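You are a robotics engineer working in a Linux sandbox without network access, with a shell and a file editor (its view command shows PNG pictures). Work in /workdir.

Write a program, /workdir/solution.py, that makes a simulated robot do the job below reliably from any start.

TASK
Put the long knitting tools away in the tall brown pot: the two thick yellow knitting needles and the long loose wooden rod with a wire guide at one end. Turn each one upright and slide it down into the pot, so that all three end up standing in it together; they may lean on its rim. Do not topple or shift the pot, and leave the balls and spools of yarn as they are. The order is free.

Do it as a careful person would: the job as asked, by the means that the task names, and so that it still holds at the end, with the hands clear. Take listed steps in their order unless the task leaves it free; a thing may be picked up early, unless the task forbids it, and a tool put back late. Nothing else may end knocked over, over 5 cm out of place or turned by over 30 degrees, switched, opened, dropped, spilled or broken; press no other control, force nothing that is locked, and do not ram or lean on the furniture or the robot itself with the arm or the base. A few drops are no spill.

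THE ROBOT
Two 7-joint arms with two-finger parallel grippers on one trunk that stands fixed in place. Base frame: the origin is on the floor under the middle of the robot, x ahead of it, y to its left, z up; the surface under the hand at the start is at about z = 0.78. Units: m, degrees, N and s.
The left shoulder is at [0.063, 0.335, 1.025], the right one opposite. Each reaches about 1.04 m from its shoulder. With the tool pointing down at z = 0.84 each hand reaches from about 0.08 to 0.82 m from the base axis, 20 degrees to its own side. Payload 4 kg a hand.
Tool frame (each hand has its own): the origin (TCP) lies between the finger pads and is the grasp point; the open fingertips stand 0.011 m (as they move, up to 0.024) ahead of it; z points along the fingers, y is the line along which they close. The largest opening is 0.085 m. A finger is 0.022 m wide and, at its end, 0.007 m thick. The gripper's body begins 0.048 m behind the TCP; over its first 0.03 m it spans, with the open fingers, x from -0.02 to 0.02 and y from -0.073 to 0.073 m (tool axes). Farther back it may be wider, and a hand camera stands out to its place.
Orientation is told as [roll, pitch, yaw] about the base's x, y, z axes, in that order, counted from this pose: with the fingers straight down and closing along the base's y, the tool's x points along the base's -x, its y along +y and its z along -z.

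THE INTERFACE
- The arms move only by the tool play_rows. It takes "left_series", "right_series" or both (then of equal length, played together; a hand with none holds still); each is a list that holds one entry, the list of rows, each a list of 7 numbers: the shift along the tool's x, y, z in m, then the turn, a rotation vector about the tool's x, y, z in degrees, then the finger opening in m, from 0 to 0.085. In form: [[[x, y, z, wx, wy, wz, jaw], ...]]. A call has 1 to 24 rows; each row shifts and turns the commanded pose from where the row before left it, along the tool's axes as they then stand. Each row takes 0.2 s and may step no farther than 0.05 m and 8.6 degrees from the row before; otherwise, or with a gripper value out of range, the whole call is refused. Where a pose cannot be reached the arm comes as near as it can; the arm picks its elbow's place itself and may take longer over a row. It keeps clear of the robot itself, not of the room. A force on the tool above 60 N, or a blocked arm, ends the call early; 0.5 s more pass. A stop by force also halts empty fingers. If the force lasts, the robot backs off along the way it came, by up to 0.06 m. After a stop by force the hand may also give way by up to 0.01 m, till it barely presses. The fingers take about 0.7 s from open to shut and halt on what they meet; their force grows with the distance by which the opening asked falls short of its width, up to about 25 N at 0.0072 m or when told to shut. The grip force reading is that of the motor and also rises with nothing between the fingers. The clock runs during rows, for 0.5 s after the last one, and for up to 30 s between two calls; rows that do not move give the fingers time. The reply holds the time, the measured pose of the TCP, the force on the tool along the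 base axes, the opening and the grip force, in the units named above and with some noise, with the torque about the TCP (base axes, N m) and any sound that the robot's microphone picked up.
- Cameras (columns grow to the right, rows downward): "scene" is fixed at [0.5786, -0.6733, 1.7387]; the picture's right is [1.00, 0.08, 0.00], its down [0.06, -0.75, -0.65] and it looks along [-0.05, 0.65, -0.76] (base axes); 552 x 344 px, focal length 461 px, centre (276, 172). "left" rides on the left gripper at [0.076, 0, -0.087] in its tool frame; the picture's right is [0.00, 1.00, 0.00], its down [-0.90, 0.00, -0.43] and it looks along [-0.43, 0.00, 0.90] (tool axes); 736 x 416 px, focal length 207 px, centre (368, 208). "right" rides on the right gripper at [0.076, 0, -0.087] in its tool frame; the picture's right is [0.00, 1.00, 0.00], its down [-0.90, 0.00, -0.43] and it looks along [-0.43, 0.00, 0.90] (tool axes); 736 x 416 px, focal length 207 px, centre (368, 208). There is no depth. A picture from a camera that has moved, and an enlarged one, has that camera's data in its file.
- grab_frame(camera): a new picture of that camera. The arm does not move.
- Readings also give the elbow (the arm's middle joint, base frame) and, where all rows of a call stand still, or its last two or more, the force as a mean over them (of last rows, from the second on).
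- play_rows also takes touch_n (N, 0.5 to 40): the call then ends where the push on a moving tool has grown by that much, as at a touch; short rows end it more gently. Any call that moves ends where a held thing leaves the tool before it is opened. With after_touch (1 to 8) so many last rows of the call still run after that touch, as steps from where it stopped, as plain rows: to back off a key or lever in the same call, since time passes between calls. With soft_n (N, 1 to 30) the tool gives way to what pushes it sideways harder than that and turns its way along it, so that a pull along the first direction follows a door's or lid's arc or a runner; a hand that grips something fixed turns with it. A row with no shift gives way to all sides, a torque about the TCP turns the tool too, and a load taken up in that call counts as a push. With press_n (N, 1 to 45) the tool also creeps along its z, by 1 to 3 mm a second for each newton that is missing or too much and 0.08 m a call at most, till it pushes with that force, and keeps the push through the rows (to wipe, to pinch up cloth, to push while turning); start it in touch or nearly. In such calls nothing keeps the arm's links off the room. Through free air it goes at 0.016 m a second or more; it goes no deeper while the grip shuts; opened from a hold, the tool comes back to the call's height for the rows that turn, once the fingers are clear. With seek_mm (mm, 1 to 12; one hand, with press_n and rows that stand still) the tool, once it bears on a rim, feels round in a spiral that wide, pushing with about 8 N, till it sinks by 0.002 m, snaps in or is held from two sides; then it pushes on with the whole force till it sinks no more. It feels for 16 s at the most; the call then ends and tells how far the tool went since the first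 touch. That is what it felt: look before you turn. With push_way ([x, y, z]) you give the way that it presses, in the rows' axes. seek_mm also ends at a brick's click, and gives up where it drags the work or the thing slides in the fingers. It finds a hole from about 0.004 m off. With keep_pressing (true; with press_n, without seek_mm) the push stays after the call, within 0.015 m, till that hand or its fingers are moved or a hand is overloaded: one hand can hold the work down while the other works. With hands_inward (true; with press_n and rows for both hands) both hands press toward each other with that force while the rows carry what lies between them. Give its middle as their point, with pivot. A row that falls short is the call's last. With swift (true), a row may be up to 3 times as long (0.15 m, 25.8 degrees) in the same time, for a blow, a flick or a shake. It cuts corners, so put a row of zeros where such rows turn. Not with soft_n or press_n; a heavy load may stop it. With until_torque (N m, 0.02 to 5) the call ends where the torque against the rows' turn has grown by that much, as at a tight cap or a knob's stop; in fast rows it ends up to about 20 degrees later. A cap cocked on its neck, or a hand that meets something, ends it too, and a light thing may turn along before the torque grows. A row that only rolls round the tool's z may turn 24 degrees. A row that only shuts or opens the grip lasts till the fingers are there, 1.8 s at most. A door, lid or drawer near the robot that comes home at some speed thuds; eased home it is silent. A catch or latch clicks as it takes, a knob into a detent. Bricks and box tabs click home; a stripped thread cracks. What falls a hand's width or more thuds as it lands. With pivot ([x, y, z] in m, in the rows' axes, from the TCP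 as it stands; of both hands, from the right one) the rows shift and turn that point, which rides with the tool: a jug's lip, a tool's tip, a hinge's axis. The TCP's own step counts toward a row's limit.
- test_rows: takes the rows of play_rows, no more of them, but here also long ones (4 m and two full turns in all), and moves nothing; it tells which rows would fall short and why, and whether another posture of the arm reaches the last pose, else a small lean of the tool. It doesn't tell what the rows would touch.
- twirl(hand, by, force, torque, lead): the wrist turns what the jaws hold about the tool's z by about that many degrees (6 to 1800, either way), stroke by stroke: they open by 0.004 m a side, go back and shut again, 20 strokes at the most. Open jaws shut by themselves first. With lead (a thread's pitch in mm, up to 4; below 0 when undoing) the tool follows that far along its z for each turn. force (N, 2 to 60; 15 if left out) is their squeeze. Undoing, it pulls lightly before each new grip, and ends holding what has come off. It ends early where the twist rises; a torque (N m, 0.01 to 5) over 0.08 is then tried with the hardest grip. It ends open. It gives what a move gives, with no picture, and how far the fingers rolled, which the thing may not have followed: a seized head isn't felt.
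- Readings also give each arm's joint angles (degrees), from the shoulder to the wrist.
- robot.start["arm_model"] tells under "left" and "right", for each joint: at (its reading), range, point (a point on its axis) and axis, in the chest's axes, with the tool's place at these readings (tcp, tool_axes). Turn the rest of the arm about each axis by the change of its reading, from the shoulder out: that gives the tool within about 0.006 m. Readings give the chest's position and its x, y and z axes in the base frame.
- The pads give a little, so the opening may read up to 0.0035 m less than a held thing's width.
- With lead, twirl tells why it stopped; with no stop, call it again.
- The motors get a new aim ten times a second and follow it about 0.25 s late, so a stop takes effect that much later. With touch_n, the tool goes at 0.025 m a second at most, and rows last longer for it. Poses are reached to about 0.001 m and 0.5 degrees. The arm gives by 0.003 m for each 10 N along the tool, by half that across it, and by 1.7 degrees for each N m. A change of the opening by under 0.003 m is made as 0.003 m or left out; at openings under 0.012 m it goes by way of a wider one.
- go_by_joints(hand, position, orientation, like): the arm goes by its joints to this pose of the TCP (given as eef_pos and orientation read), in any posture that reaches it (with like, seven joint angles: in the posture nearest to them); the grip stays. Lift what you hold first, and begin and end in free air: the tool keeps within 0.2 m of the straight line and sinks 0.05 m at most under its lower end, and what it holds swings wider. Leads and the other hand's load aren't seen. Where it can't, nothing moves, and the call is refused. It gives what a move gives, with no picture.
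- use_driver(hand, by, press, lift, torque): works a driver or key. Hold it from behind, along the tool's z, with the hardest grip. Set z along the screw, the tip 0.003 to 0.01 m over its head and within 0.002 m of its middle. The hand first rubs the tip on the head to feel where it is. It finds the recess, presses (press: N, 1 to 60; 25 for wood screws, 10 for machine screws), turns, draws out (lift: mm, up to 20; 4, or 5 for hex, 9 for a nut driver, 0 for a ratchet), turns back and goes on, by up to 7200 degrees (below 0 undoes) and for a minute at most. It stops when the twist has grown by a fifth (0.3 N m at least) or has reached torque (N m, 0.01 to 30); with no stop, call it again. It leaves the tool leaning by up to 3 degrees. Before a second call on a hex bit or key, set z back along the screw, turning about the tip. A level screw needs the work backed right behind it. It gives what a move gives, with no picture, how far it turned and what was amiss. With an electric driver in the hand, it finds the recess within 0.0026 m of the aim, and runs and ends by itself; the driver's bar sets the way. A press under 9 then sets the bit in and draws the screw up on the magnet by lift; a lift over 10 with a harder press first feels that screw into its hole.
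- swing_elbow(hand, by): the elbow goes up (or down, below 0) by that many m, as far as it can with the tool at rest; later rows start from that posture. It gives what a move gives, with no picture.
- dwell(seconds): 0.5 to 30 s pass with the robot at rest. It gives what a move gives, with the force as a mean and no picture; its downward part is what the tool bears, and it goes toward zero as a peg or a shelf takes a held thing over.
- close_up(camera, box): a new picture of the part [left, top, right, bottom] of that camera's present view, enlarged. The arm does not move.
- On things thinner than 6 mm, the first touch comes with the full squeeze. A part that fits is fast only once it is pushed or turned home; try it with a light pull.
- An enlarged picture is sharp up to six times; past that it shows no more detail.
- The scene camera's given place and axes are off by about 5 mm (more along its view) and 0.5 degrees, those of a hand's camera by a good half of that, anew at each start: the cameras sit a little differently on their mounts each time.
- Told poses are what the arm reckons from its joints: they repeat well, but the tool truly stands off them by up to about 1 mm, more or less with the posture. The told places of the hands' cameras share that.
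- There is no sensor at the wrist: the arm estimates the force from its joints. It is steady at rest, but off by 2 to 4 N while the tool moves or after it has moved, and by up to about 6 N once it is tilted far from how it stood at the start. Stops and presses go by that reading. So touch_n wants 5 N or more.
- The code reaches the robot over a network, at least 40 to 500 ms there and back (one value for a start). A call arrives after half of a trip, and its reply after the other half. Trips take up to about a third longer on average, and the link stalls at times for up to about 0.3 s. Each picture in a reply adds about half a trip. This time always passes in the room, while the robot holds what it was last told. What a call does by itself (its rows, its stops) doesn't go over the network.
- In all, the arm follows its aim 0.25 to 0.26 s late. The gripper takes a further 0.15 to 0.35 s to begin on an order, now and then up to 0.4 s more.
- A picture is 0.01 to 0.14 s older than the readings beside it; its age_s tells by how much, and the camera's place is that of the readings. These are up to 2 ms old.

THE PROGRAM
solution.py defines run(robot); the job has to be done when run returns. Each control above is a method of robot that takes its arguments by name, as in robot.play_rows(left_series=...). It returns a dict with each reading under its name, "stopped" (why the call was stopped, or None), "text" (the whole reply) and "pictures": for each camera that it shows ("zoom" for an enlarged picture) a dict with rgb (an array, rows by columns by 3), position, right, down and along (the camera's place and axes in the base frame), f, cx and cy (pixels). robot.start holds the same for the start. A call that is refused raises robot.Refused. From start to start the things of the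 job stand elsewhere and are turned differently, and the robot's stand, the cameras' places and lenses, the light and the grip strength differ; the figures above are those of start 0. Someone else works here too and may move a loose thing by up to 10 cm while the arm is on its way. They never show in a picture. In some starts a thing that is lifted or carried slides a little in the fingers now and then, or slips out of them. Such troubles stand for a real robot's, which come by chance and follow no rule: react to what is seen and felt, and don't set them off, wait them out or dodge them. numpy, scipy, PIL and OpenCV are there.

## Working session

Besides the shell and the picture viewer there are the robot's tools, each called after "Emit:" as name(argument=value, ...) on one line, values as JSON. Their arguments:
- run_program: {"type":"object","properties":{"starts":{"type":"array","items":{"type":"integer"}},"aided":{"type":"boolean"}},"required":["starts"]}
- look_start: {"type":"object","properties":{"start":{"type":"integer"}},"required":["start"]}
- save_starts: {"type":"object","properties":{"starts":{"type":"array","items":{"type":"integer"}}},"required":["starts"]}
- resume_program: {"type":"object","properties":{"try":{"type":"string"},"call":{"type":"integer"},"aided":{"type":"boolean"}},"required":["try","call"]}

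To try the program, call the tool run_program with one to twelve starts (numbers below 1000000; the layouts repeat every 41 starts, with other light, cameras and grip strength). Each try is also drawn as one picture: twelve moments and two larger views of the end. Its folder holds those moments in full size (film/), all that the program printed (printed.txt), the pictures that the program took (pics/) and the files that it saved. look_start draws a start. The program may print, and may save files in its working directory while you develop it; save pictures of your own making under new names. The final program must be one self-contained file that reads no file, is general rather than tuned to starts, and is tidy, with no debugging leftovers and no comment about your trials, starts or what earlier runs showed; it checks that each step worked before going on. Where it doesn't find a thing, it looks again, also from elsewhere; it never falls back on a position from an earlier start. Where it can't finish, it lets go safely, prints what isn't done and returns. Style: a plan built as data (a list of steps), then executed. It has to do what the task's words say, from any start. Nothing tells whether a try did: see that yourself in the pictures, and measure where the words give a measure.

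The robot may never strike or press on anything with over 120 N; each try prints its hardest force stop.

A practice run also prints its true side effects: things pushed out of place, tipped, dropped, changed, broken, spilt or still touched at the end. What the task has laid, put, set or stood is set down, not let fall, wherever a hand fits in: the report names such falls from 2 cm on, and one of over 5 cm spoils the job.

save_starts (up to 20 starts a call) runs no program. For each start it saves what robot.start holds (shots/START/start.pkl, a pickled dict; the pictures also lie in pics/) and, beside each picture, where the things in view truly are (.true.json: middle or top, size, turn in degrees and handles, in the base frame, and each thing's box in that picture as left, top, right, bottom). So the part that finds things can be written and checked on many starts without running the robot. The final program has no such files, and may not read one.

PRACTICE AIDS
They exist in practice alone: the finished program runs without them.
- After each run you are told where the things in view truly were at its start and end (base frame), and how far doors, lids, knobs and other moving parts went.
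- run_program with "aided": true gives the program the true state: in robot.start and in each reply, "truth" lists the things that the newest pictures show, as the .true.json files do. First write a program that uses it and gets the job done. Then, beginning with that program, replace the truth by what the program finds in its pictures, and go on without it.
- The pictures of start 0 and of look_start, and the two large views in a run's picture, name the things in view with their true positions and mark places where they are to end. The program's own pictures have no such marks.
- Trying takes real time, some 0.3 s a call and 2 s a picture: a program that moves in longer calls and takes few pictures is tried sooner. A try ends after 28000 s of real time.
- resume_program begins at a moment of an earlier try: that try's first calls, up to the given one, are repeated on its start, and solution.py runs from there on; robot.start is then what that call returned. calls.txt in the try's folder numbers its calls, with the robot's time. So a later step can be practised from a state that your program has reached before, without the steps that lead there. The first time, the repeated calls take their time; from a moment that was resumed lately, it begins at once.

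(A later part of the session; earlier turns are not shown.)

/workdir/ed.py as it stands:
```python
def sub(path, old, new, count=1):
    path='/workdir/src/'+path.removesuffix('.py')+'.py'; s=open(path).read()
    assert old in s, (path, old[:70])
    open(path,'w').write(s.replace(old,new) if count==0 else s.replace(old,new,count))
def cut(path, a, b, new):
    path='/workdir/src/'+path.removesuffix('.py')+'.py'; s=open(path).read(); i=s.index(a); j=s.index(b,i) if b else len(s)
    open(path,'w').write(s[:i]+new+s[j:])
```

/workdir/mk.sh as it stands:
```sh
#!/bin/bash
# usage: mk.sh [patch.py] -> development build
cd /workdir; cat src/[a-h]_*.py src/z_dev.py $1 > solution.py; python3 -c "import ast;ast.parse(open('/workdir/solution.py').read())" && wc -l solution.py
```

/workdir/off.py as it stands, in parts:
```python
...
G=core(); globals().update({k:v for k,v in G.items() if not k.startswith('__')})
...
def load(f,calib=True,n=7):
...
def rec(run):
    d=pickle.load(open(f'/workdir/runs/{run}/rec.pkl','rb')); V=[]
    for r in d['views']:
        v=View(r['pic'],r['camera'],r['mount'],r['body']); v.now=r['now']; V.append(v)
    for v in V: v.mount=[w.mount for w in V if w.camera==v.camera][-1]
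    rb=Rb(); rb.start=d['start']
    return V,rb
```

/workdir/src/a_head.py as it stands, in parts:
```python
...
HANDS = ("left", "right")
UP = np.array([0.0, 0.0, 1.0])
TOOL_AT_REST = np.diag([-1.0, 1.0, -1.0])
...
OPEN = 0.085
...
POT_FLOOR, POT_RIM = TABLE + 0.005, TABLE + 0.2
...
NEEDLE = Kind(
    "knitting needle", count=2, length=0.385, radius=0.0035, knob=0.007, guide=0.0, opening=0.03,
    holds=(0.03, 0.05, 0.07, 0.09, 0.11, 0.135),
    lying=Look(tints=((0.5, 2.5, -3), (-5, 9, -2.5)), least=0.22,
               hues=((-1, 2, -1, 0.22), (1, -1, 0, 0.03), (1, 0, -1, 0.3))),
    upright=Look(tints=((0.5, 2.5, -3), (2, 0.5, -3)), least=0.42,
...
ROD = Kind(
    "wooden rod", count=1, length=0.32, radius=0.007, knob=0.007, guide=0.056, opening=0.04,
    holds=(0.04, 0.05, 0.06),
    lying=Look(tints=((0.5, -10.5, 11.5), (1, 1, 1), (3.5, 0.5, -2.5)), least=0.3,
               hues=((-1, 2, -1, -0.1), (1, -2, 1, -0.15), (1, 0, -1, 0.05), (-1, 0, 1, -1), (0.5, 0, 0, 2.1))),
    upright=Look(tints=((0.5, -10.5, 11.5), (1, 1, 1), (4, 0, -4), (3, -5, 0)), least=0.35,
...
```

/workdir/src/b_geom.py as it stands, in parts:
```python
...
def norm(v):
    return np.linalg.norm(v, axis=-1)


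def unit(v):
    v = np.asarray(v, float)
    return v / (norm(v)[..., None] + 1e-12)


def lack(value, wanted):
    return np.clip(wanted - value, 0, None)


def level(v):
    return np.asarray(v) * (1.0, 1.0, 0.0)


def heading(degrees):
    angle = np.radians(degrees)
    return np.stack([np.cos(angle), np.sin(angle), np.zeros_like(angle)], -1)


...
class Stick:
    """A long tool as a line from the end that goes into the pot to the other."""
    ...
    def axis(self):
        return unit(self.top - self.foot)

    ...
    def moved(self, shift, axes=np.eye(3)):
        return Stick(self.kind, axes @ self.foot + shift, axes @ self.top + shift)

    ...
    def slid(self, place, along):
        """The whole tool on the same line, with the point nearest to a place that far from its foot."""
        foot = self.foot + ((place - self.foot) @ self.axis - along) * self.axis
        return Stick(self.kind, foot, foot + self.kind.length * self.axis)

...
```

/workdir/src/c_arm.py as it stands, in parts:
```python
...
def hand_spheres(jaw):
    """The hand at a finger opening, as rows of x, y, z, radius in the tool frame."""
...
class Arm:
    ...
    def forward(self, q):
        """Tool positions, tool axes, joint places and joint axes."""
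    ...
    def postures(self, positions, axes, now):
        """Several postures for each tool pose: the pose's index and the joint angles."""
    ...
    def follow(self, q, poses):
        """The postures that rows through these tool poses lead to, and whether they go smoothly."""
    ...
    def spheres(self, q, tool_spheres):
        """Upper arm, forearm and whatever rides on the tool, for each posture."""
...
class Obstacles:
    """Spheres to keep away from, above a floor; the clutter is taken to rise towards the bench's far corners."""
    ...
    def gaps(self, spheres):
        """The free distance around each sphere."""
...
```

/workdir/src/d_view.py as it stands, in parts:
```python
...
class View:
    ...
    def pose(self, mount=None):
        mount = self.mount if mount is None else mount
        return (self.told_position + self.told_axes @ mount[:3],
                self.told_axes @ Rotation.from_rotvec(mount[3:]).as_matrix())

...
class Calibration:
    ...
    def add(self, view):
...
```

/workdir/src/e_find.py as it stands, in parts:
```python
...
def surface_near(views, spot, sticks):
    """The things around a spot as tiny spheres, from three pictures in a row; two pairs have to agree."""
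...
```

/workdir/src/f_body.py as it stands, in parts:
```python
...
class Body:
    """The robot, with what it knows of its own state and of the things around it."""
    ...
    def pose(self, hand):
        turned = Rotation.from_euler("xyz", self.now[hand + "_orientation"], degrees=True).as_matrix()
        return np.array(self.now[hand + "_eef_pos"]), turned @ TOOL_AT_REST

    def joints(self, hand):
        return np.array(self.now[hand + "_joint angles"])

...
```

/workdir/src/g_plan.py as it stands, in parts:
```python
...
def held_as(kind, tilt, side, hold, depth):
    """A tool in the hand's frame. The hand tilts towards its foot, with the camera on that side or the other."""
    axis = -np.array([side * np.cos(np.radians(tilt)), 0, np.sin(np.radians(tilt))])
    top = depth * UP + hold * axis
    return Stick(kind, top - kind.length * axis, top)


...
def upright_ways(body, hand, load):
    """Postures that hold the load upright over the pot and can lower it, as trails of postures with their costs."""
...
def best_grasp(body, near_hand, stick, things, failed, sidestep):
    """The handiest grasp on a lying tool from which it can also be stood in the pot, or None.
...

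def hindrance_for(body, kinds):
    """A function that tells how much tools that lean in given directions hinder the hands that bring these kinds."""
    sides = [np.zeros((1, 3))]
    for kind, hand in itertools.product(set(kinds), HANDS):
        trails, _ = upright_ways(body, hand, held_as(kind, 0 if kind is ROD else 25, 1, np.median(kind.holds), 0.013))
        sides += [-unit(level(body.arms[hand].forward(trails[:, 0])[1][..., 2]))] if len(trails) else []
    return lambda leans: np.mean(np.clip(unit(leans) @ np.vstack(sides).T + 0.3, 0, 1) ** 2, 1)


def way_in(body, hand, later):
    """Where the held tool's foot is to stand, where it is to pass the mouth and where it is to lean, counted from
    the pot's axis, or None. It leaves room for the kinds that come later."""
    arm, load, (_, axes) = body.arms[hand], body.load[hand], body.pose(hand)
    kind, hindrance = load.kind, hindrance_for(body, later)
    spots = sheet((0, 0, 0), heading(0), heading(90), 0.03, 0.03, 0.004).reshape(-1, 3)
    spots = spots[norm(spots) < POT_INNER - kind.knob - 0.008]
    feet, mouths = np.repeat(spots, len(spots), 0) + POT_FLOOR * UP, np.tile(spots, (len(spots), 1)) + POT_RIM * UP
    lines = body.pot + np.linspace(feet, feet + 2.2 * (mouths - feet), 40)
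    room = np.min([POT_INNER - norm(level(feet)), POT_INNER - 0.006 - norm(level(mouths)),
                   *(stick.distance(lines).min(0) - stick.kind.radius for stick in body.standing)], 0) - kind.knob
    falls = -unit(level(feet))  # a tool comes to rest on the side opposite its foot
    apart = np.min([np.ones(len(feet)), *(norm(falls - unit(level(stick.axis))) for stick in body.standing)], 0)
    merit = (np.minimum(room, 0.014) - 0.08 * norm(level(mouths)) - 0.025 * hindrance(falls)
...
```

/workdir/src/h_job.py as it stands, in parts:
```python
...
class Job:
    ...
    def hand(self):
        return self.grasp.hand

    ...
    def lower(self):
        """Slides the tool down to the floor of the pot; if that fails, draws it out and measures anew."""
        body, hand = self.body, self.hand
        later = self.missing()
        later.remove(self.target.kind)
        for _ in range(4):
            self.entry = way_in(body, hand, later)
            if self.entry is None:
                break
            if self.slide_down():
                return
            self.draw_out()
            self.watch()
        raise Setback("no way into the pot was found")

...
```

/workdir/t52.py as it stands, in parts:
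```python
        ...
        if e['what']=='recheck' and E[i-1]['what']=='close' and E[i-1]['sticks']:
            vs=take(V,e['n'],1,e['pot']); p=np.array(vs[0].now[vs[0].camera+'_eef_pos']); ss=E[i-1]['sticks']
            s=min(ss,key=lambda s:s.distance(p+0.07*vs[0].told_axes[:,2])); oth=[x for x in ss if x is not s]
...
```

```bash
cd /workdir && cat > t54.py <<'EOF'
import re,glob,collections,numpy as np
T=collections.defaultdict(list)
for f in sorted(glob.glob('runs/*/log.txt')):
    run=f.split('/')[1]
    if int(run[:3]) in (18,19,20) or int(run[:3])<13: continue
    s=open(f).read()
    m=re.search(r'\] pot \[\s*([-\d.]+)\s+([-\d.]+)',s)
    if not m: continue
    dx,dy=round((float(m[1])-.44)/.05)*.05,round((float(m[2])+.16)/.05)*.05
    g=re.findall(r'grasp (\w+) \((\d+), (-?1), ([\d.]+)\) (low)? down ([\d.]+) own ([\d.]+) total ([\d.]+).*\n.*STEP take',s)
    sb=[x[:28] for x in re.findall(r'SETBACK (.*)',s)]
    h=re.search(r'standing <kni.*? h (-?\d+)',s)
    T[(round(dx,2),round(dy,2))].append((run,h and h[1],[f"{x[0][0]}{x[1]}/{x[3]}{'L' if x[4] else ''}:{x[7]}" for x in g[1:-1]],sb))
for k in sorted(T):
    print(k)
    for r in T[k]: print('   ',*r)
EOF
python3 t54.py | cut -c1-200
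```

```text
(0.0, -0.1)
    013_start9 -44 ['r0/0.135L:2.84'] ['not all that was put in is s', 'not all of the tools were fo', 'not all of the tools were fo', 'not all of the tools were fo', 'not all of the tools were fo', '
    014_start9 -41 [] []
    016_start22 -39 [] ['the pot was not found']
    016_start9 -42 [] []
(0.0, -0.05)
    014_start12 -20 ['r25/0.135:2.28'] ['no way into the pot was foun']
    014_start16 -18 ['r35/0.135:1.65'] []
    016_start12 -19 [] ['the right arm did not arrive']
    016_start17 -40 [] []
    017_start27 -63 ['r35/0.09:2.91'] []
    021_start98 -42 ['r12/0.135:1.67'] []
(0.0, 0.0)
    013_start2 -19 ['r35/0.135:1.76'] ['no grasp on the knitting nee', 'no clear way for the left ar', 'no clear way for the left ar', 'no clear way for the left ar']
    013_start3 15 ['r25/0.135L:2.08'] []
    013_start4 16 ['r25/0.135:2.22'] []
    013_start5 -18 ['r35/0.135:2.09'] ['no grasp on the knitting nee', 'no grasp on the knitting nee']
    013_start6 16 ['r25/0.135:2.31'] ['not all that was put in is s', 'not all of the tools were fo', 'not all of the tools were fo']
    013_start7 -21 ['r35/0.135:2.0'] ['not all that was put in is s', 'not all of the tools were fo', 'not all of the tools were fo']
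    013_start8 16 ['r25/0.135:1.95', 'r25/0.11L:2.92', 'r35/0.11L:4.0', 'r25/0.135:2.99', 'r25/0.03:3.36', 'r12/0.03L:3.32', 'l0/0.04L:2.83'] ['the knitting needle has move', 'the knitting needle has 
    014_start13 17 ['r25/0.135:1.81'] []
    014_start15 18 ['r25/0.135:1.79'] []
    014_start7 18 ['r25/0.135:1.86'] []
    014_start8 19 ['r25/0.135:2.01'] []
    016_start18 15 [] ['the pot was not found']
    016_start21 15 [] ['no grasp on the wooden rod w', 'no clear way for the left ar', 'no grasp on the wooden rod w', 'no grasp on the wooden rod w', 'no grasp on the wooden rod w', 'no grasp on the 
    016_start23 18 [] []
    017_start21 -44 ['r35/0.135:2.12'] []
    017_start24 -40 ['r35/0.135:2.14'] []
    017_start26 -42 ['r25/0.135:1.92'] ['not all of the tools were fo']
    021_start86 -41 ['r35/0.135:1.68'] []
    021_start89 -43 ['r25/0.135:2.33'] []
    021_start95 -31 ['r25/0.135:1.99'] []
(0.0, 0.05)
    016_start20 18 [] ['the right hand met something', 'not all that was put in is s', 'no grasp on the wooden rod w', 'no grasp on the wooden rod w']
    017_start20 -19 ['r25/0.135:2.41', 'r0/0.06L:3.19'] ['no place for the left camera', 'no place for the left camera', 'no place for the left camera', 'no place for the left camera', 'no place for t
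    017_start25 -18 ['r25/0.135:1.92'] []
    017_start28 -16 ['r25/0.135:2.44'] []
(0.05, -0.1)
    021_start30 -40 ['r25/0.05L:4.57', 'r25/0.09:3.67'] ['the right hand met something']
    021_start92 -43 ['r25/0.11:3.79'] ['no grasp on the knitting nee']
(0.05, -0.05)
    017_start29 -39 ['r25/0.135:4.4'] []
(0.05, 0.0)
    014_start14 -18 ['r25/0.09L:2.55'] []
    021_start83 -24 ['r25/0.11:2.25'] []
(0.1, 0.05)
    021_start101 -17 ['r45/0.135:3.17'] []
```

```bash
cd /workdir && cat > t55.py <<'EOF'
from off import *
import sys
V,rb=rec('021_start92')
b=Body(rb); b.now=V[21].now; b.pot=np.array([.49,-.26,0])
views=[V[29],V[31],V[30]]
for v in views: v.pot=b.pot
s0=Stick(NEEDLE,np.array([1.042,-0.003,0.891]),np.array([0.735,-0.206,0.795]))
rod=Stick(ROD,np.array([0.528,0.043,0.788]),np.array([0.237,-0.092,0.788]))
th0=surface_near(views,s0.top-0.08*s0.axis,[s0,rod])
pickle.dump((th0,(s0.foot,s0.top)),open('th55.pkl','wb'))
H=[-135,-90,-65,-40,-15,15,45,90,135,None]
print(H)
for dx in eval(sys.argv[1]):
  for dy in (-.1,-.05,0,.05,.1):
    off=np.array([dx-.05,dy+.1,0]); b.pot=np.array([.49,-.26,0])+off
    s=s0.moved(off); th=th0+[*off,0]; row=[]
    for h in H:
        b.standing=[]
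        if h is not None:
            foot=b.pot+POT_FLOOR*UP-0.032*heading(h); b.standing=[Stick(NEEDLE,foot,b.pot+POT_RIM*UP+0.037*heading(h)).slid(foot,0)]
        out=[]
        G['LOG']=lambda *a: out.append(a)
        g=best_grasp(b,None,s,[th],[],0.0)
        row.append('  --  ' if g is None else f"{g.hand[0]}{out[-1][-2]:4.1f}{'L' if g.low else ' '}")
    print(dx,f'{dy:5}',*row,flush=True)
EOF
(timeout 560 python3 t55.py "(0.05,0)" > o55a.txt 2>&1 &) ; timeout 560 python3 t55.py "(0.1,)" > o55b.txt 2>&1; sleep 100; cat o55a.txt o55b.txt
```

```text
[-135, -90, -65, -40, -15, 15, 45, 90, 135, None]
0.05  -0.1 r 2.7L r 2.8L r 3.4L r 3.6  r 2.6  r 2.7L r 2.5  r 2.6  r 2.6  r 2.2 
0.05 -0.05 r 3.0L r 2.9L r 3.6L r 3.0  r 2.5  r 2.6  r 2.6L r 2.7  r 2.7L r 2.2 
0.05     0 r 3.0  r 3.0L r 3.0L r 3.0L r 2.5  r 2.7  r 2.5  r 2.5  r 2.6L r 2.3 
0.05  0.05 r 3.1L r 3.1L r 3.1L r 2.7  r 2.5  r 2.8L r 2.5L r 2.5L r 2.5L r 2.5 
0.05   0.1 r 3.1L r 3.3L r 3.3L r 2.7  r 2.6  r 2.7  r 2.5L r 2.5L r 2.5L r 2.5L
0  -0.1 r 3.0L r 2.5  r 2.2  r 2.7  r 2.0  r 2.0  r 2.0  r 2.4  r 2.6  r 1.4 
0 -0.05 r 2.7  r 2.5  r 2.2  r 2.0  r 1.8  r 2.0  r 1.6  r 1.8  r 2.2  r 1.6 
0     0 r 2.7  r 2.6  r 2.4  r 2.3  r 2.0  r 1.9  r 1.9  r 1.9  r 1.9  r 1.8 
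[-135, -90, -65, -40, -15, 15, 45, 90, 135, None]
0.1  -0.1 r 2.9L r 2.9L r 3.6L r 4.0L r 2.8L r 2.6L r 2.5  r 2.4  r 2.4  r 2.4 
0.1 -0.05 r 2.9L r 2.9L r 3.8L r 3.2L r 2.8L r 2.6L r 2.5L r 2.5  r 2.5  r 2.4 
0.1     0 r 3.0L r 3.2L r 3.6L r 3.1L r 2.8L r 2.7L r 2.5L r 2.5  r 2.5  r 2.5 
0.1  0.05 r 3.1  r 3.1L r 3.4L r 3.1L r 2.8L r 2.7L r 2.5L r 2.5  r 2.5  r 2.5 
0.1   0.1 r 3.2  r 3.1L r 3.2L r 3.1L r 2.8L r 2.7L r 2.5  r 2.4  r 2.4  r 2.4 
```

```bash
cd /workdir && cat > e_h.py <<'EOF'
from ed import *
cut('g_plan', 'def hindrance_for(body, kinds):', 'def way_in(', '''def hindrance_for(body, kinds, grasps):
    """A function that tells how much tools that lean in given directions hinder the arms that are still to make
    these grasps and to bring these kinds."""
    sides, reaching = [np.zeros((1, 3))], [np.zeros((0, 4))]
    for kind, hand in itertools.product(set(kinds), HANDS):
        trails, _ = upright_ways(body, hand, held_as(kind, 0 if kind is ROD else 25, 1, np.median(kind.holds), 0.013))
        sides += [-unit(level(body.arms[hand].forward(trails[:, 0])[1][..., 2]))] if len(trails) else []
    for grasp in grasps:
        arm = body.arms[grasp.hand]
        (trail,), _ = arm.follow(grasp.postures[0], [(grasp.position, grasp.axes)])
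        reaching += list(arm.spheres(trail, hand_spheres(OPEN)))
    arms = Obstacles(np.vstack(reaching), 0.0)

    def hindrance(leans):
        tops = np.pad(body.pot + (POT_RIM + 0.18) * UP + 0.11 * unit(leans), ((0, 0), (0, 1)))
        facing_hands = np.mean(np.clip(unit(leans) @ np.vstack(sides).T + 0.3, 0, 1) ** 2, 1)
        return facing_hands + 4 * lack(arms.gaps(tops), 0.07)

    return hindrance


''')
sub('g_plan', '''def way_in(body, hand, later):
    """Where the held tool's foot is to stand, where it is to pass the mouth and where it is to lean, counted from
    the pot's axis, or None. It leaves room for the kinds that come later."""
    arm, load, (_, axes) = body.arms[hand], body.load[hand], body.pose(hand)
    kind, hindrance = load.kind, hindrance_for(body, later)
''', '''def way_in(body, hand, hindrance):
    """Where the held tool's foot is to stand, where it is to pass the mouth and where it is to lean, counted from
    the pot's axis, or None. It leaves room for the work that comes later."""
    arm, load, (_, axes) = body.arms[hand], body.load[hand], body.pose(hand)
    kind = load.kind
''')
sub('h_job', '''        later.remove(self.target.kind)
        for _ in range(4):
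            self.entry = way_in(body, hand, later)
''', '''        later.remove(self.target.kind)
        grasps = [best_grasp(body, None, stick, self.things, [], 0.0) for stick in self.lying]
        for _ in range(4):
            self.entry = way_in(body, hand, hindrance_for(body, later, filter(None, grasps)))
''')
EOF
python3 e_h.py && cat > t56.py <<'EOF'
from off import *
import sys
V,rb=rec('021_start92')
b=Body(rb); b.now=dict(V[21].now)
th0,(f0,t0)=pickle.load(open('th55.pkl','rb')); s0=Stick(NEEDLE,f0,t0)
rod0=Stick(ROD,np.array([0.528,0.043,0.788]),np.array([0.237,-0.092,0.788]))
def put(hand,q):
    (p,),(R,),_,_=b.arms[hand].forward(q)
    b.now[hand+'_joint angles']=q; b.now[hand+'_eef_pos']=p; b.now[hand+'_orientation']=Rotation.from_matrix(R@TOOL_AT_REST).as_euler('xyz',degrees=True)
def stand(hand,load,later,grasps):
    trails,costs=upright_ways(b,hand,load)
    if not len(costs): return None
    put(hand,trails[np.argmin(costs+norm(trails[:,0]-b.joints(hand))/400),0]); b.load[hand]=load
    e=way_in(b,hand,hindrance_for(b,later,grasps)); b.load[hand]=None
    if e is None: return None
    u=-unit(level(e[0])); foot=b.pot+POT_FLOOR*UP-0.032*u
    return Stick(load.kind,foot,b.pot+POT_RIM*UP+0.037*u).slid(foot,0)
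hd=lambda s: '--' if s is None else f"{np.degrees(np.arctan2(s.axis[1],s.axis[0])):4.0f}"
out=[]; G['LOG']=lambda *a: out.append(a)
def gr(s,th):
    g=best_grasp(b,None,s,th,[],0.0)
    return g,('  --  ' if g is None else f"{g.hand[0]}{out[-1][-2]:4.1f}{'L' if g.low else ' '}")
for dx,dy in eval(sys.argv[1]):
    off=np.array([dx-.05,dy+.1,0]); b.pot=np.array([.49,-.26,0])+off
    s=s0.moved(off); rod=rod0.moved(off); th=[th0+[*off,0]]; row=[]
    for use in (0,1):
        b.standing=[]; b.now=dict(V[21].now)
        gs=[g for g in (gr(x,th)[0] for x in (s,rod)) if g] if use else []
        A=stand('right',held_as(NEEDLE,35,1,0.05,0.008),[NEEDLE,ROD],gs); b.standing=[A]
        g,t=gr(s,th); row+=[hd(A),t]
        gs=[g for g in (gr(rod,th)[0],) if g] if use else []
        B=stand('right',held_as(NEEDLE,*g.style,0.013),[ROD],gs); row+=[hd(B), '%.3f/%.3f'%(out[-1][-3],out[-1][-1])]
        b.standing=[A,B]; g,t=gr(rod,th); row+=[t]
        if g: C=stand(g.hand,held_as(ROD,*g.style,0.016),[],[]); row+=[hd(C),'%.3f/%.3f'%(out[-1][-3],out[-1][-1]) if C else '']
        row.append('|')
    print(f'{dx:4} {dy:5}',*row,flush=True)
EOF
(timeout 560 python3 t56.py "[(0,-.1),(0,-.05),(0,0),(0,.05),(0,.1),(.05,-.1),(.05,-.05)]" > o55a.txt 2>&1 &) ; timeout 560 python3 t56.py "[(.05,0),(.05,.1),(.1,-.1),(.1,-.05),(.1,0),(.1,.05),(.1,.1)]" > o55b.txt 2>&1; sleep 20; cat o55a.txt o55b.txt
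```

```text
/workdir/t56.py:34: UserWarning: Gimbal lock detected. Setting third angle to zero since it is not possible to uniquely determine all angles.
  if g: C=stand(g.hand,held_as(ROD,*g.style,0.016),[],[]); row+=[hd(C),'%.3f/%.3f'%(out[-1][-3],out[-1][-1]) if C else '']
   0  -0.1  -45 r 2.7  -114 0.010/0.025 l 2.7L   24 0.007/0.054 |   -6 r 2.0   -66 0.009/0.030 l 2.8L -135 0.009/0.028 |
   0 -0.05  -45 r 2.6  -114 0.010/0.034 l 2.6L   24 0.007/0.054 |   -6 r 2.2   -66 0.009/0.030 l 2.8L -135 0.008/0.039 |
   0     0  -45 r 2.6  -114 0.010/0.022 l 2.7L   24 0.007/0.054 |  -18 r 2.1  -114 0.009/0.022 l 2.9L   45 0.006/0.052 |
   0  0.05  -18 r 2.3   -66 0.008/0.021 l 3.1L -135 0.009/0.041 |  -18 r 2.3   -66 0.008/0.021 l 3.1L -135 0.009/0.041 |
   0   0.1  -18 r 2.2   -66 0.008/0.021 l 3.5L -135 0.009/0.041 |  -18 r 2.2   -66 0.008/0.021 l 3.5L -135 0.009/0.041 |
/workdir/t56.py:32: UserWarning: Gimbal lock detected. Setting third angle to zero since it is not possible to uniquely determine all angles.
  B=stand('right',held_as(NEEDLE,*g.style,0.013),[ROD],gs); row+=[hd(B), '%.3f/%.3f'%(out[-1][-3],out[-1][-1])]
0.05  -0.1  -45 r 3.7L -114 0.010/0.043 l 2.6L   24 0.007/0.054 |    6 r 2.7L  -66 0.010/0.054 l 2.6L -135 0.007/0.032 |
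0.05 -0.05  -45 r 3.4L -114 0.010/0.035 l 2.6L   24 0.007/0.054 |    6 r 2.8L  -66 0.010/0.054 l 2.7L -135 0.007/0.042 |
/workdir/t56.py:34: UserWarning: Gimbal lock detected. Setting third angle to zero since it is not possible to uniquely determine all angles.
  if g: C=stand(g.hand,held_as(ROD,*g.style,0.016),[],[]); row+=[hd(C),'%.3f/%.3f'%(out[-1][-3],out[-1][-1]) if C else '']
0.05     0  -29 r 2.7  -114 0.010/0.034 l 2.7L   45 0.006/0.055 |    6 r 2.8   -66 0.010/0.030 r 2.7L -135 0.007/0.022 |
0.05   0.1  -18 r 2.8   -66 0.007/0.022 r 2.7L   45 0.009/0.027 |   45 r 2.8L  114 0.010/0.029 r 2.7L  -24 0.007/0.032 |
 0.1  -0.1  -45 r 4.1L -114 0.010/0.039 l 2.6L   45 0.006/0.057 |    6 r 2.7L  -66 0.010/0.022 l 2.5L -135 0.007/0.048 |
 0.1 -0.05  -45 r 3.7L -114 0.010/0.028 l 2.6L   24 0.007/0.053 |    6 r 2.7L  -66 0.010/0.058 l 2.6L -135 0.007/0.054 |
 0.1     0  -18 r 3.0L  -66 0.007/0.025 r 2.5L -135 0.009/0.032 |    6 r 2.8L  -45 0.008/0.024 l 2.5L -114 0.009/0.022 |
 0.1  0.05  -18 r 3.0L  -66 0.008/0.025 r 2.6L -135 0.009/0.044 |    6 r 2.9L  -45 0.008/0.024 r 2.6L -135 0.007/0.039 |
 0.1   0.1  -18 r 3.0L  -66 0.007/0.025 r 2.6L -135 0.009/0.038 |    6 r 2.9L  -45 0.009/0.026 r 2.6L -114 0.009/0.023 |
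```

```bash
cd /workdir && python3 - <<'EOF'
import glob,json,collections,re
T=collections.defaultdict(set)
for f in glob.glob('shots/*/pics/*scene*.true.json'):
    n=int(re.search(r'shots/(\d+)',f)[1]); d=json.load(open(f))
    d=d if isinstance(d,list) else d.get('things',d.get('truth',[]))
    for x in d:
        if 'pot' in x['name']: T[(round(x['centre'][0]-.44,2),round(x['centre'][1]+.16,2))].add(n%41)
for k in sorted(T): print(k,sorted(T[k]))
EOF
./mk.sh; ls runs | sed 's/.*start//' | sort -n | uniq | tr '\n' ' '
```

```text
(0.0, -0.1) [9, 22]
(0.0, -0.05) [12, 16, 17, 27]
(0.0, 0.0) [0, 2, 3, 4, 5, 6, 7, 8, 13, 15, 18, 21, 23, 24, 26]
(0.0, 0.05) [20, 25, 28]
(0.05, -0.1) [10, 30]
(0.05, -0.05) [29]
(0.05, 0.0) [1, 14]
(0.1, 0.05) [19]
(0.1, 0.1) [11]
1803 solution.py
0 1 2 3 4 5 6 7 8 9 10 11 12 13 14 15 16 17 18 19 20 21 22 23 24 25 26 27 28 29 30 41 42 43 44 45 46 47 48 49 50 51 52 53 54 55 56 57 58 59 60 61 62 63 64 65 66 67 68 69 70 71 83 86 89 92 93 95 98 101 
```

Emit:
run_program(starts=[112,133,134,142,111,91,102,96,84,94])

```text
start 112: the program ran to its end; ended at 371 s after 222 calls; force stops 0; side effects: none; picture: runs/022_start112/film.png
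truly, at the start (base frame, m): thick knitting needle middle [0.914, -0.082, 0.862], turned 137.0 degrees; needle pot middle [0.49, -0.26, 0.88], turned -90.0 degrees; thick knitting needle middle [0.887, -0.103, 0.844], turned -48.0 degrees; thread-guide mast middle [0.376, -0.016, 0.785], turned -65.0 degrees; ball of ladder ribbon middle [0.663, 0.004, 0.833], turned 75.0 degrees
truly, at the end (base frame, m): thick knitting needle middle [0.525, -0.265, 0.979], turned -140.0 degrees; needle pot middle [0.49, -0.26, 0.88], turned -90.0 degrees; thick knitting needle middle [0.491, -0.294, 0.975], turned 61.0 degrees; thread-guide mast middle [0.464, -0.261, 0.936], turned 6.0 degrees; lever of the button press middle [0.593, 0.632, 1.087], turned to -0.0 degrees (shut 0.0, open 62.0); ram of the button press middle [0.65, 0.655, 0.961], slid to 0.0 (shut 0.0, open 0.048)
truly, parts that move: lever of the button press turns from 0 (shut) to 62 (open) degrees: -0 at the start, -0 to -0 on the way, -0 at the end; row key of the counter slides from 0 (shut) to 2 (open) mm: -0 at the start, -0 to -0 on the way, -0 at the end; zero key of the counter slides from 0 (shut) to 2 (open) mm: -0 at the start, -0 to -0 on the way, -0 at the end; kitchen scale tare button slides from 0 (shut) to 2 (open) mm: -0 at the start, -0 to -0 on the way, -0 at the end; ram of the button press slides from 0 (shut) to 48 (open) mm: 0 at the start, 0 to 0 on the way, 0 at the end
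Setback: not all of the tools were found.
All three tools stand in the pot.

start 133: the program ran to its end; ended at 318 s after 203 calls; force stops 0; side effects: needle pot tipped; needle pot was pushed out of place; needle yellow is still touched; picture: runs/022_start133/film.png
truly, at the start (base frame, m): thick knitting needle middle [0.914, -0.082, 0.862], turned 137.0 degrees; needle pot middle [0.49, -0.26, 0.88], turned -90.0 degrees; thick knitting needle middle [0.887, -0.103, 0.844], turned -48.0 degrees; thread-guide mast middle [0.376, -0.016, 0.785], turned -65.0 degrees
truly, at the end (base frame, m): thick knitting needle middle [0.754, -0.264, 0.794], turned 99.0 degrees; needle pot middle [0.641, -0.277, 0.825], turned -81.0 degrees; thick knitting needle middle [0.564, -0.384, 1.253], turned -17.0 degrees; thread-guide mast middle [0.376, -0.016, 0.785], turned -65.0 degrees
truly, parts that move: row key of the counter slides from 0 (shut) to 2 (open) mm: -0 at the start, -0 to -0 on the way, -0 at the end; zero key of the counter slides from 0 (shut) to 2 (open) mm: -0 at the start, -0 to -0 on the way, -0 at the end; ram of the button press slides from 0 (shut) to 48 (open) mm: 0 at the start, 0 to 0 on the way, 0 at the end; kitchen scale tare button slides from 0 (shut) to 2 (open) mm: -0 at the start, -0 to -0 on the way, -0 at the end; lever of the button press turns from 0 (shut) to 62 (open) degrees: -0 at the start, -0 to -0 on the way, -0 at the end
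Setback: the right hand met something near the knitting needle.
REFUSED left [ -3.815   37.647  -11.0704  72.9286 -58.3926  90.2204  46.8541] [  7.4701  68.094  -19.7409  55.1572 -74.2851  93.3407  27.8081]
REFUSED left [  1.8275  52.8705 -15.4057  64.0429 -66.3389  91.7806  37.3311] [  7.4701  68.094  -19.7409  55.1572 -74.2851  93.3407  27.8081]
Looking again: the pot was not found.
Looking again: the pot was not found.
Looking again: the pot was not found.
Looking again: the pot was not found.
Looking again: the pot was not found.
Setback: the tool could not be brought over the pot.
Setback: no clear way for the right arm.
Setback: no clear way for the right arm.
Setback: no clear way for the right arm.
Setback: no clear way for the right arm.
Setback: no clear way for the right arm.
Setback: no clear way for the right arm.
Setback: no clear way for the right arm.
Setback: no clear way for the right arm.
Setback: no clear way for the right arm.
Setback: no clear way for the right arm.
Not done: a knitting needle is not in the pot.
Not done: a wooden rod is not in the pot.

start 134: the program ran to its end; ended at 515 s after 286 calls; force stops 0; side effects: none; picture: runs/022_start134/film.png
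truly, at the start (base frame, m): thick knitting needle middle [0.964, 0.118, 0.862], turned 137.0 degrees; needle pot middle [0.54, -0.06, 0.88], turned -90.0 degrees; thick knitting needle middle [0.937, 0.097, 0.844], turned -48.0 degrees; thread-guide mast middle [0.426, 0.184, 0.785], turned -65.0 degrees
truly, at the end (base frame, m): thick knitting needle middle [0.575, -0.069, 0.979], turned -112.0 degrees; needle pot middle [0.54, -0.06, 0.88], turned -90.0 degrees; thick knitting needle middle [0.534, -0.093, 0.975], turned 156.0 degrees; thread-guide mast middle [0.517, -0.056, 0.939], turned 67.0 degrees
truly, parts that move: kitchen scale tare button slides from 0 (shut) to 2 (open) mm: -0 at the start, -0 to -0 on the way, -0 at the end
Setback: the fingers did not close on the knitting needle.
Setback: no grasp on the knitting needle was found.
REFUSED left [  -5.8173   26.3046   -7.4255   95.0682  -57.8156   93.7035 -105.3594] [ -15.1346   43.9091   -8.651   122.5363  -97.3312   89.007  -101.6187]
All three tools stand in the pot.

start 142: the program ran to its end; ended at 488 s after 297 calls; force stops 0; side effects: none; picture: runs/022_start142/film.png
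truly, at the start (base frame, m): thick knitting needle middle [0.964, 0.068, 0.862], turned 137.0 degrees; needle pot middle [0.54, -0.11, 0.88], turned -90.0 degrees; thick knitting needle middle [0.937, 0.047, 0.844], turned -48.0 degrees; thread-guide mast middle [0.426, 0.134, 0.785], turned -65.0 degrees
truly, at the end (base frame, m): thick knitting needle middle [0.572, -0.121, 0.976], turned -115.0 degrees; needle pot middle [0.54, -0.11, 0.88], turned -90.0 degrees; thick knitting needle middle [0.575, -0.115, 0.98], turned 50.0 degrees; thread-guide mast middle [0.532, -0.097, 0.942], turned 81.0 degrees
truly, parts that move: kitchen scale tare button slides from 0 (shut) to 2 (open) mm: -0 at the start, -0 to -0 on the way, -0 at the end; lever of the button press turns from 0 (shut) to 62 (open) degrees: -0 at the start, -0 to -0 on the way, -0 at the end
Setback: not all that was put in is seen to stand in the pot.
Setback: not all that was put in is seen to stand in the pot.
Not sure: a knitting needle was stood in the pot, but was not seen there afterwards.

start 111: the program ran to its end; ended at 334 s after 194 calls; force stops 0; side effects: none; picture: runs/022_start111/film.png
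truly, at the start (base frame, m): thick knitting needle middle [0.914, -0.032, 0.862], turned 137.0 degrees; needle pot middle [0.49, -0.21, 0.88], turned -90.0 degrees; thick knitting needle middle [0.887, -0.053, 0.844], turned -48.0 degrees; thread-guide mast middle [0.376, 0.034, 0.785], turned -65.0 degrees
truly, at the end (base frame, m): thick knitting needle middle [0.523, -0.198, 0.979], turned -127.0 degrees; needle pot middle [0.49, -0.21, 0.88], turned -90.0 degrees; thick knitting needle middle [0.474, -0.242, 0.978], turned 67.0 degrees; thread-guide mast middle [0.472, -0.195, 0.937], turned 4.0 degrees
truly, parts that move: ram of the button press slides from 0 (shut) to 48 (open) mm: 0 at the start, 0 to 0 on the way, 0 at the end; kitchen scale tare button slides from 0 (shut) to 2 (open) mm: -0 at the start, -0 to -0 on the way, -0 at the end; lever of the button press turns from 0 (shut) to 62 (open) degrees: -0 at the start, -0 to -0 on the way, -0 at the end
All three tools stand in the pot.

start 91: the program ran to its end; ended at 385 s after 194 calls; force stops 0; side effects: none; picture: runs/022_start91/film.png
truly, at the start (base frame, m): thick knitting needle middle [0.864, -0.082, 0.862], turned 137.0 degrees; needle pot middle [0.44, -0.26, 0.88], turned -90.0 degrees; thick knitting needle middle [0.837, -0.103, 0.844], turned -48.0 degrees; thread-guide mast middle [0.326, -0.016, 0.785], turned -65.0 degrees; ball of ladder ribbon middle [0.613, 0.004, 0.833], turned 75.0 degrees
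truly, at the end (base frame, m): thick knitting needle middle [0.468, -0.238, 0.979], turned -143.0 degrees; needle pot middle [0.44, -0.26, 0.88], turned -90.0 degrees; thick knitting needle middle [0.428, -0.292, 0.976], turned 42.0 degrees; thread-guide mast middle [0.425, -0.243, 0.937], turned -1.0 degrees; lever of the button press middle [0.543, 0.632, 1.087], turned to -0.0 degrees (shut 0.0, open 62.0); ram of the button press middle [0.6, 0.655, 0.961], slid to 0.0 (shut 0.0, open 0.048)
truly, parts that move: row key of the counter slides from 0 (shut) to 2 (open) mm: -0 at the start, -0 to -0 on the way, -0 at the end; ram of the button press slides from 0 (shut) to 48 (open) mm: 0 at the start, 0 to 0 on the way, 0 at the end; kitchen scale tare button slides from 0 (shut) to 2 (open) mm: -0 at the start, -0 to -0 on the way, -0 at the end; lever of the button press turns from 0 (shut) to 62 (open) degrees: -0 at the start, -0 to -0 on the way, -0 at the end
All three tools stand in the pot.

start 102: the program ran to its end; ended at 335 s after 193 calls; force stops 0; side effects: none; picture: runs/022_start102/film.png
truly, at the start (base frame, m): thick knitting needle middle [0.864, 0.068, 0.862], turned 137.0 degrees; needle pot middle [0.44, -0.11, 0.88], turned -90.0 degrees; thick knitting needle middle [0.837, 0.047, 0.844], turned -48.0 degrees; thread-guide mast middle [0.326, 0.134, 0.785], turned -65.0 degrees
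truly, at the end (base frame, m): thick knitting needle middle [0.473, -0.118, 0.973], turned -113.0 degrees; needle pot middle [0.44, -0.11, 0.88], turned -90.0 degrees; thick knitting needle middle [0.475, -0.11, 0.978], turned 66.0 degrees; thread-guide mast middle [0.424, -0.105, 0.942], turned 174.0 degrees; lever of the button press middle [0.543, 0.782, 1.087], turned to -0.0 degrees (shut 0.0, open 62.0)
truly, parts that move: kitchen scale tare button slides from 0 (shut) to 2 (open) mm: -0 at the start, -0 to -0 on the way, -0 at the end; lever of the button press turns from 0 (shut) to 62 (open) degrees: -0 at the start, -0 to -0 on the way, -0 at the end
All three tools stand in the pot.

start 96: the program ran to its end; ended at 351 s after 193 calls; force stops 0; side effects: none; picture: runs/022_start96/film.png
truly, at the start (base frame, m): thick knitting needle middle [0.914, 0.018, 0.862], turned 137.0 degrees; needle pot middle [0.49, -0.16, 0.88], turned -90.0 degrees; thick knitting needle middle [0.887, -0.003, 0.844], turned -48.0 degrees; thread-guide mast middle [0.376, 0.084, 0.785], turned -65.0 degrees
truly, at the end (base frame, m): thick knitting needle middle [0.523, -0.173, 0.979], turned -126.0 degrees; needle pot middle [0.49, -0.16, 0.88], turned -90.0 degrees; thick knitting needle middle [0.464, -0.185, 0.98], turned 57.0 degrees; thread-guide mast middle [0.468, -0.145, 0.939], turned 27.0 degrees; lever of the button press middle [0.593, 0.732, 1.087], turned to -0.0 degrees (shut 0.0, open 62.0)
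truly, parts that move: kitchen scale tare button slides from 0 (shut) to 2 (open) mm: -0 at the start, -0 to -0 on the way, -0 at the end; lever of the button press turns from 0 (shut) to 62 (open) degrees: -0 at the start, -0 to -0 on the way, -0 at the end
All three tools stand in the pot.

start 84: the program ran to its end; ended at 385 s after 211 calls; force stops 0; side effects: none; picture: runs/022_start84/film.png
truly, at the start (base frame, m): thick knitting needle middle [0.864, 0.018, 0.862], turned 137.0 degrees; needle pot middle [0.44, -0.16, 0.88], turned -90.0 degrees; thick knitting needle middle [0.837, -0.003, 0.844], turned -48.0 degrees; thread-guide mast middle [0.326, 0.084, 0.785], turned -65.0 degrees; ball of ladder ribbon middle [0.613, 0.104, 0.833], turned 75.0 degrees
truly, at the end (base frame, m): thick knitting needle middle [0.473, -0.173, 0.979], turned -52.0 degrees; needle pot middle [0.44, -0.16, 0.88], turned -90.0 degrees; thick knitting needle middle [0.425, -0.192, 0.978], turned 39.0 degrees; thread-guide mast middle [0.414, -0.16, 0.936], turned -11.0 degrees
truly, parts that move: kitchen scale tare button slides from 0 (shut) to 2 (open) mm: -0 at the start, -0 to -0 on the way, -0 at the end; lever of the button press turns from 0 (shut) to 62 (open) degrees: -0 at the start, -0 to -0 on the way, -0 at the end
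All three tools stand in the pot.

start 94: the program ran to its end; ended at 343 s after 196 calls; force stops 0; side effects: none; picture: runs/022_start94/film.png
truly, at the start (base frame, m): thick knitting needle middle [0.864, -0.032, 0.862], turned 137.0 degrees; needle pot middle [0.44, -0.21, 0.88], turned -90.0 degrees; thick knitting needle middle [0.837, -0.053, 0.844], turned -48.0 degrees; thread-guide mast middle [0.326, 0.034, 0.785], turned -65.0 degrees; ball of ladder ribbon middle [0.613, 0.054, 0.833], turned 75.0 degrees
truly, at the end (base frame, m): thick knitting needle middle [0.473, -0.223, 0.98], turned -129.0 degrees; needle pot middle [0.44, -0.21, 0.88], turned -90.0 degrees; thick knitting needle middle [0.425, -0.243, 0.979], turned 53.0 degrees; thread-guide mast middle [0.412, -0.213, 0.937], turned 8.0 degrees; lever of the button press middle [0.543, 0.682, 1.087], turned to -0.0 degrees (shut 0.0, open 62.0); ram of the button press middle [0.6, 0.705, 0.961], slid to 0.0 (shut 0.0, open 0.048)
truly, parts that move: kitchen scale tare button slides from 0 (shut) to 2 (open) mm: -0 at the start, -0 to -0 on the way, -0 at the end; ram of the button press slides from 0 (shut) to 48 (open) mm: 0 at the start, 0 to 0 on the way, 0 at the end; lever of the button press turns from 0 (shut) to 62 (open) degrees: -0 at the start, -0 to -0 on the way, -0 at the end
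All three tools stand in the pot.
```

```bash
cd /workdir && grep -v "guesses\|marks\|pot score" runs/022_start133/log.txt | cut -c1-210 | head -75; sed -n 1,200p runs/022_start133/calls.txt | cut -c1-150 | sed -n 95,135p
```

```text
[6 cpu 3] pot [ 0.4897 -0.2593  0.    ]
[6 cpu 9] lying <woo foot [0.526 0.043 0.792] top [ 0.234 -0.092  0.792] h -155 el 0> <kni foot [1.051 0.062 0.87 ] top [ 0.783 -0.213  0.858] h -134 el -2> <kni foot [1.047 0.007 0.897] top [ 0.738 -0.199  0.8
[6 cpu 9] STEP choose 19.9
[6 cpu 11] grasp right (35, 1, 0.05)  down 0.8 own 0.39 total 0.6 [ -5.3376  41.0503  -1.596   70.8636 -36.2827  48.6717  69.8797]
[6 cpu 11] STEP look_closely 19.9
[6 cpu 11] tight [ 0.0613 -0.0056]
[9 cpu 13] close <kni foot [ 0.781 -0.217  0.854] top [1.048 0.058 0.866] h 46 el 2> <kni foot [ 0.724 -0.208  0.788] top [ 1.032 -0.004  0.891] h 34 el 16>
[9 cpu 16] grasp right (35, 1, 0.03)  down 0.8 own 0.45 total 0.48 [ -9.5605  39.4634  -5.0758  75.1392 -35.9085  46.8945  72.8893]
[9 cpu 16] STEP take 49.4
[9 cpu 16] tight [-0.0065 -0.0284]
[10 cpu 16] recheck 0.76 [-0.0011 -0.0032 -0.0001] [-0.0023 -0.0019 -0.0001]
[10 cpu 16] left [ 0.0004  0.0002 -0.0005] 0.006026344129354857
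[10 cpu 16] width 0.0067
[10 cpu 16] STEP lift 59.9
[10 cpu 16] STEP carry 62.7
[10 cpu 17] STEP watch 69.2
[13 cpu 18] pot [ 0.49   -0.2613  0.    ]
[13 cpu 18] held <kni foot [ 0.494 -0.262  1.027] top [ 0.486 -0.257  1.411] h 150 el 89> [ 0.0049 -0.003  -0.0083] [-0.0035  0.0019 -0.0085]
[13 cpu 18] STEP lower 83.1
[13 cpu 20] grasp left (0, -1, 0.05) low down 1.0 own 2.17 total 2.52 [57.0896 25.3659 -5.8497 92.4814  2.8242 62.2958 91.5663]
[13 cpu 22] grasp right (12, 1, 0.03) low down 0.87 own 2.52 total 3.04 [ -5.687   41.0307   0.8802  71.3416 -32.3159  58.1346  55.3167]
[13 cpu 23] way in [-0.018 -0.006  0.785] [-0.002 -0.002  0.98 ] [0.0287 0.0104 0.98  ] room 0.015026334038989727 0.005 0.08
[14 cpu 23] pot [ 0.4901 -0.2617  0.    ]
[14 cpu 23] glance 0.9 [-0.0001  0.0001  0.    ] [ 0.0008 -0.0005 -0.0001]
[15 cpu 23] pot [ 0.49   -0.2617  0.    ]
[15 cpu 23] glance 0.9 [ 0.001  -0.0005  0.0004] [-0.0001  0.     -0.0005]
[15 cpu 23] stopped right 104.1 stopped in row 14 (right hand): the force on the tool changed by as much as was asked; the commanded pose now lies on the row's line, as far along as  [1.2, 2.8, 1.4]
[15 cpu 23] down [-0.0188 -0.0061  0.7826]
[15 cpu 23] STEP let_go 104.1
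[15 cpu 23] STEP confirm 112.2
[18 cpu 23] pot [ 0.49   -0.2615  0.    ]
[19 cpu 24] standing <kni foot [ 0.475 -0.266  0.8  ] top [ 0.573 -0.23   1.17 ] h 20 el 74> [1, 0]
[19 cpu 24] STEP choose 118.2
[19 cpu 26] grasp right (12, 1, 0.03) low down 0.87 own 2.52 total 3.0 [ -5.5109  40.4896   1.2225  70.4184 -32.0938  59.4621  54.5642]
[19 cpu 26] STEP look_closely 118.2
[19 cpu 26] tight [0.0161 0.0729]
[19 cpu 26] tight [ 0.0729 -0.0379]
[22 cpu 28] close <kni foot [ 0.729 -0.205  0.785] top [ 1.035 -0.003  0.898] h 34 el 17>
[22 cpu 31] grasp right (12, 1, 0.03) low down 0.86 own 2.8 total 2.88 [ -6.7811  41.3486  -0.9744  71.1771 -31.7945  57.3072  55.5062]
[22 cpu 31] STEP take 139.1
[22 cpu 31] tight [-0.0377 -0.0476]
[23 cpu 31] recheck 0.81 [-0.0006 -0.0041 -0.0014] [-0.0033 -0.0003 -0.0005]
[23 cpu 31] stopped right 153.2 stopped in row 15 (right hand): the force on the tool changed by as much as was asked; the commanded pose now lies on the row's line, as far along as  [0.4, 2.6, -0.2]
[23 cpu 31] left [-0.0026 -0.0064  0.0068] 0.02864112856250674
[23 cpu 31] SETBACK the right hand met something near the knitting needle
[25 cpu 31] tight [0.0049 0.0565]
[27 cpu 35] pot [ 0.492  -0.2588  0.    ]
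[30 cpu 37] standing <kni foot [ 0.476 -0.269  0.797] top [ 0.575 -0.257  1.168] h 7 el 75> [1, 0]
[30 cpu 38] lying <woo foot [0.519 0.04  0.791] top [ 0.228 -0.095  0.791] h -155 el -0> <kni foot [1.046 0.006 0.898] top [ 0.74  -0.2    0.793] h -146 el -16>
[30 cpu 38] STEP choose 197.9
[30 cpu 43] grasp right (35, 1, 0.11)  down 0.56 own 0.71 total 1.31 [-16.7173  47.364   -6.9182  72.589  -60.8632  55.9475  77.0111]
[30 cpu 43] STEP look_closely 197.9
[30 cpu 43] tight [ 0.061  -0.0294]
[33 cpu 43] close <kni foot [ 0.735 -0.203  0.788] top [1.039 0.006 0.895] h 34 el 16>
[33 cpu 47] grasp right (25, 1, 0.135)  down 0.58 own 1.34 total 4.13 [ -9.8548  68.1636  16.151   28.1447 -69.5697  88.85    52.0639]
[33 cpu 47] STEP take 220.1
[33 cpu 47] tight [-0.0294 -0.0526]
[34 cpu 47] recheck 0.88 [ 0.0012 -0.0012 -0.0011] [-0.0011  0.0011  0.001 ]
[34 cpu 47] left [ 0.0004 -0.0003 -0.0013] 0.006600740590923416
[34 cpu 47] width 0.0067
[34 cpu 47] STEP lift 238.2
[34 cpu 47] STEP carry 241.7
[34 cpu 48] STEP watch 252.4
[37 cpu 49] SETBACK the pot was not found
[40 cpu 50] SETBACK the pot was not found
[43 cpu 51] SETBACK the pot was not found
[46 cpu 52] SETBACK the pot was not found
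[49 cpu 53] SETBACK the pot was not found
[49 cpu 53] SETBACK the tool could not be brought over the pot
[49 cpu 53] SETBACK no clear way for the right arm
[49 cpu 53] SETBACK no clear way for the right arm
[49 cpu 53] SETBACK no clear way for the right arm
[49 cpu 53] SETBACK no clear way for the right arm
[49 cpu 53] SETBACK no clear way for the right arm
[49 cpu 53] SETBACK no clear way for the right arm
95 171.6 s dwell
96 171.7 s grab_frame
97 173.7 s go_by_joints
98 174.8 s dwell
99 174.9 s grab_frame
100 176.7 s go_by_joints
101 178.6 s go_by_joints
102 179.7 s dwell
103 179.8 s grab_frame
104 186.7 s go_by_joints
105 188.3 s go_by_joints
106 189.5 s go_by_joints
107 190.7 s go_by_joints
108 191.8 s dwell
109 192.8 s play_rows
110 193.6 s play_rows
111 193.7 s close_up
112 195.1 s play_rows
113 195.9 s play_rows
114 196.0 s close_up
115 197.1 s play_rows
116 197.9 s play_rows
117 198.0 s close_up
118 206.8 s go_by_joints
119 209.4 s go_by_joints
120 211.6 s go_by_joints
121 213.8 s go_by_joints
122 214.8 s play_rows
123 215.7 s play_rows
124 215.8 s grab_frame
125 217.1 s play_rows
126 217.9 s play_rows
127 218.2 s grab_frame
128 219.3 s play_rows
129 220.1 s play_rows
130 220.2 s grab_frame
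131 227.0 s go_by_joints
132 232.5 s play_rows
133 232.6 s grab_frame
134 236.6 s play_rows
135 238.2 s play_rows
```

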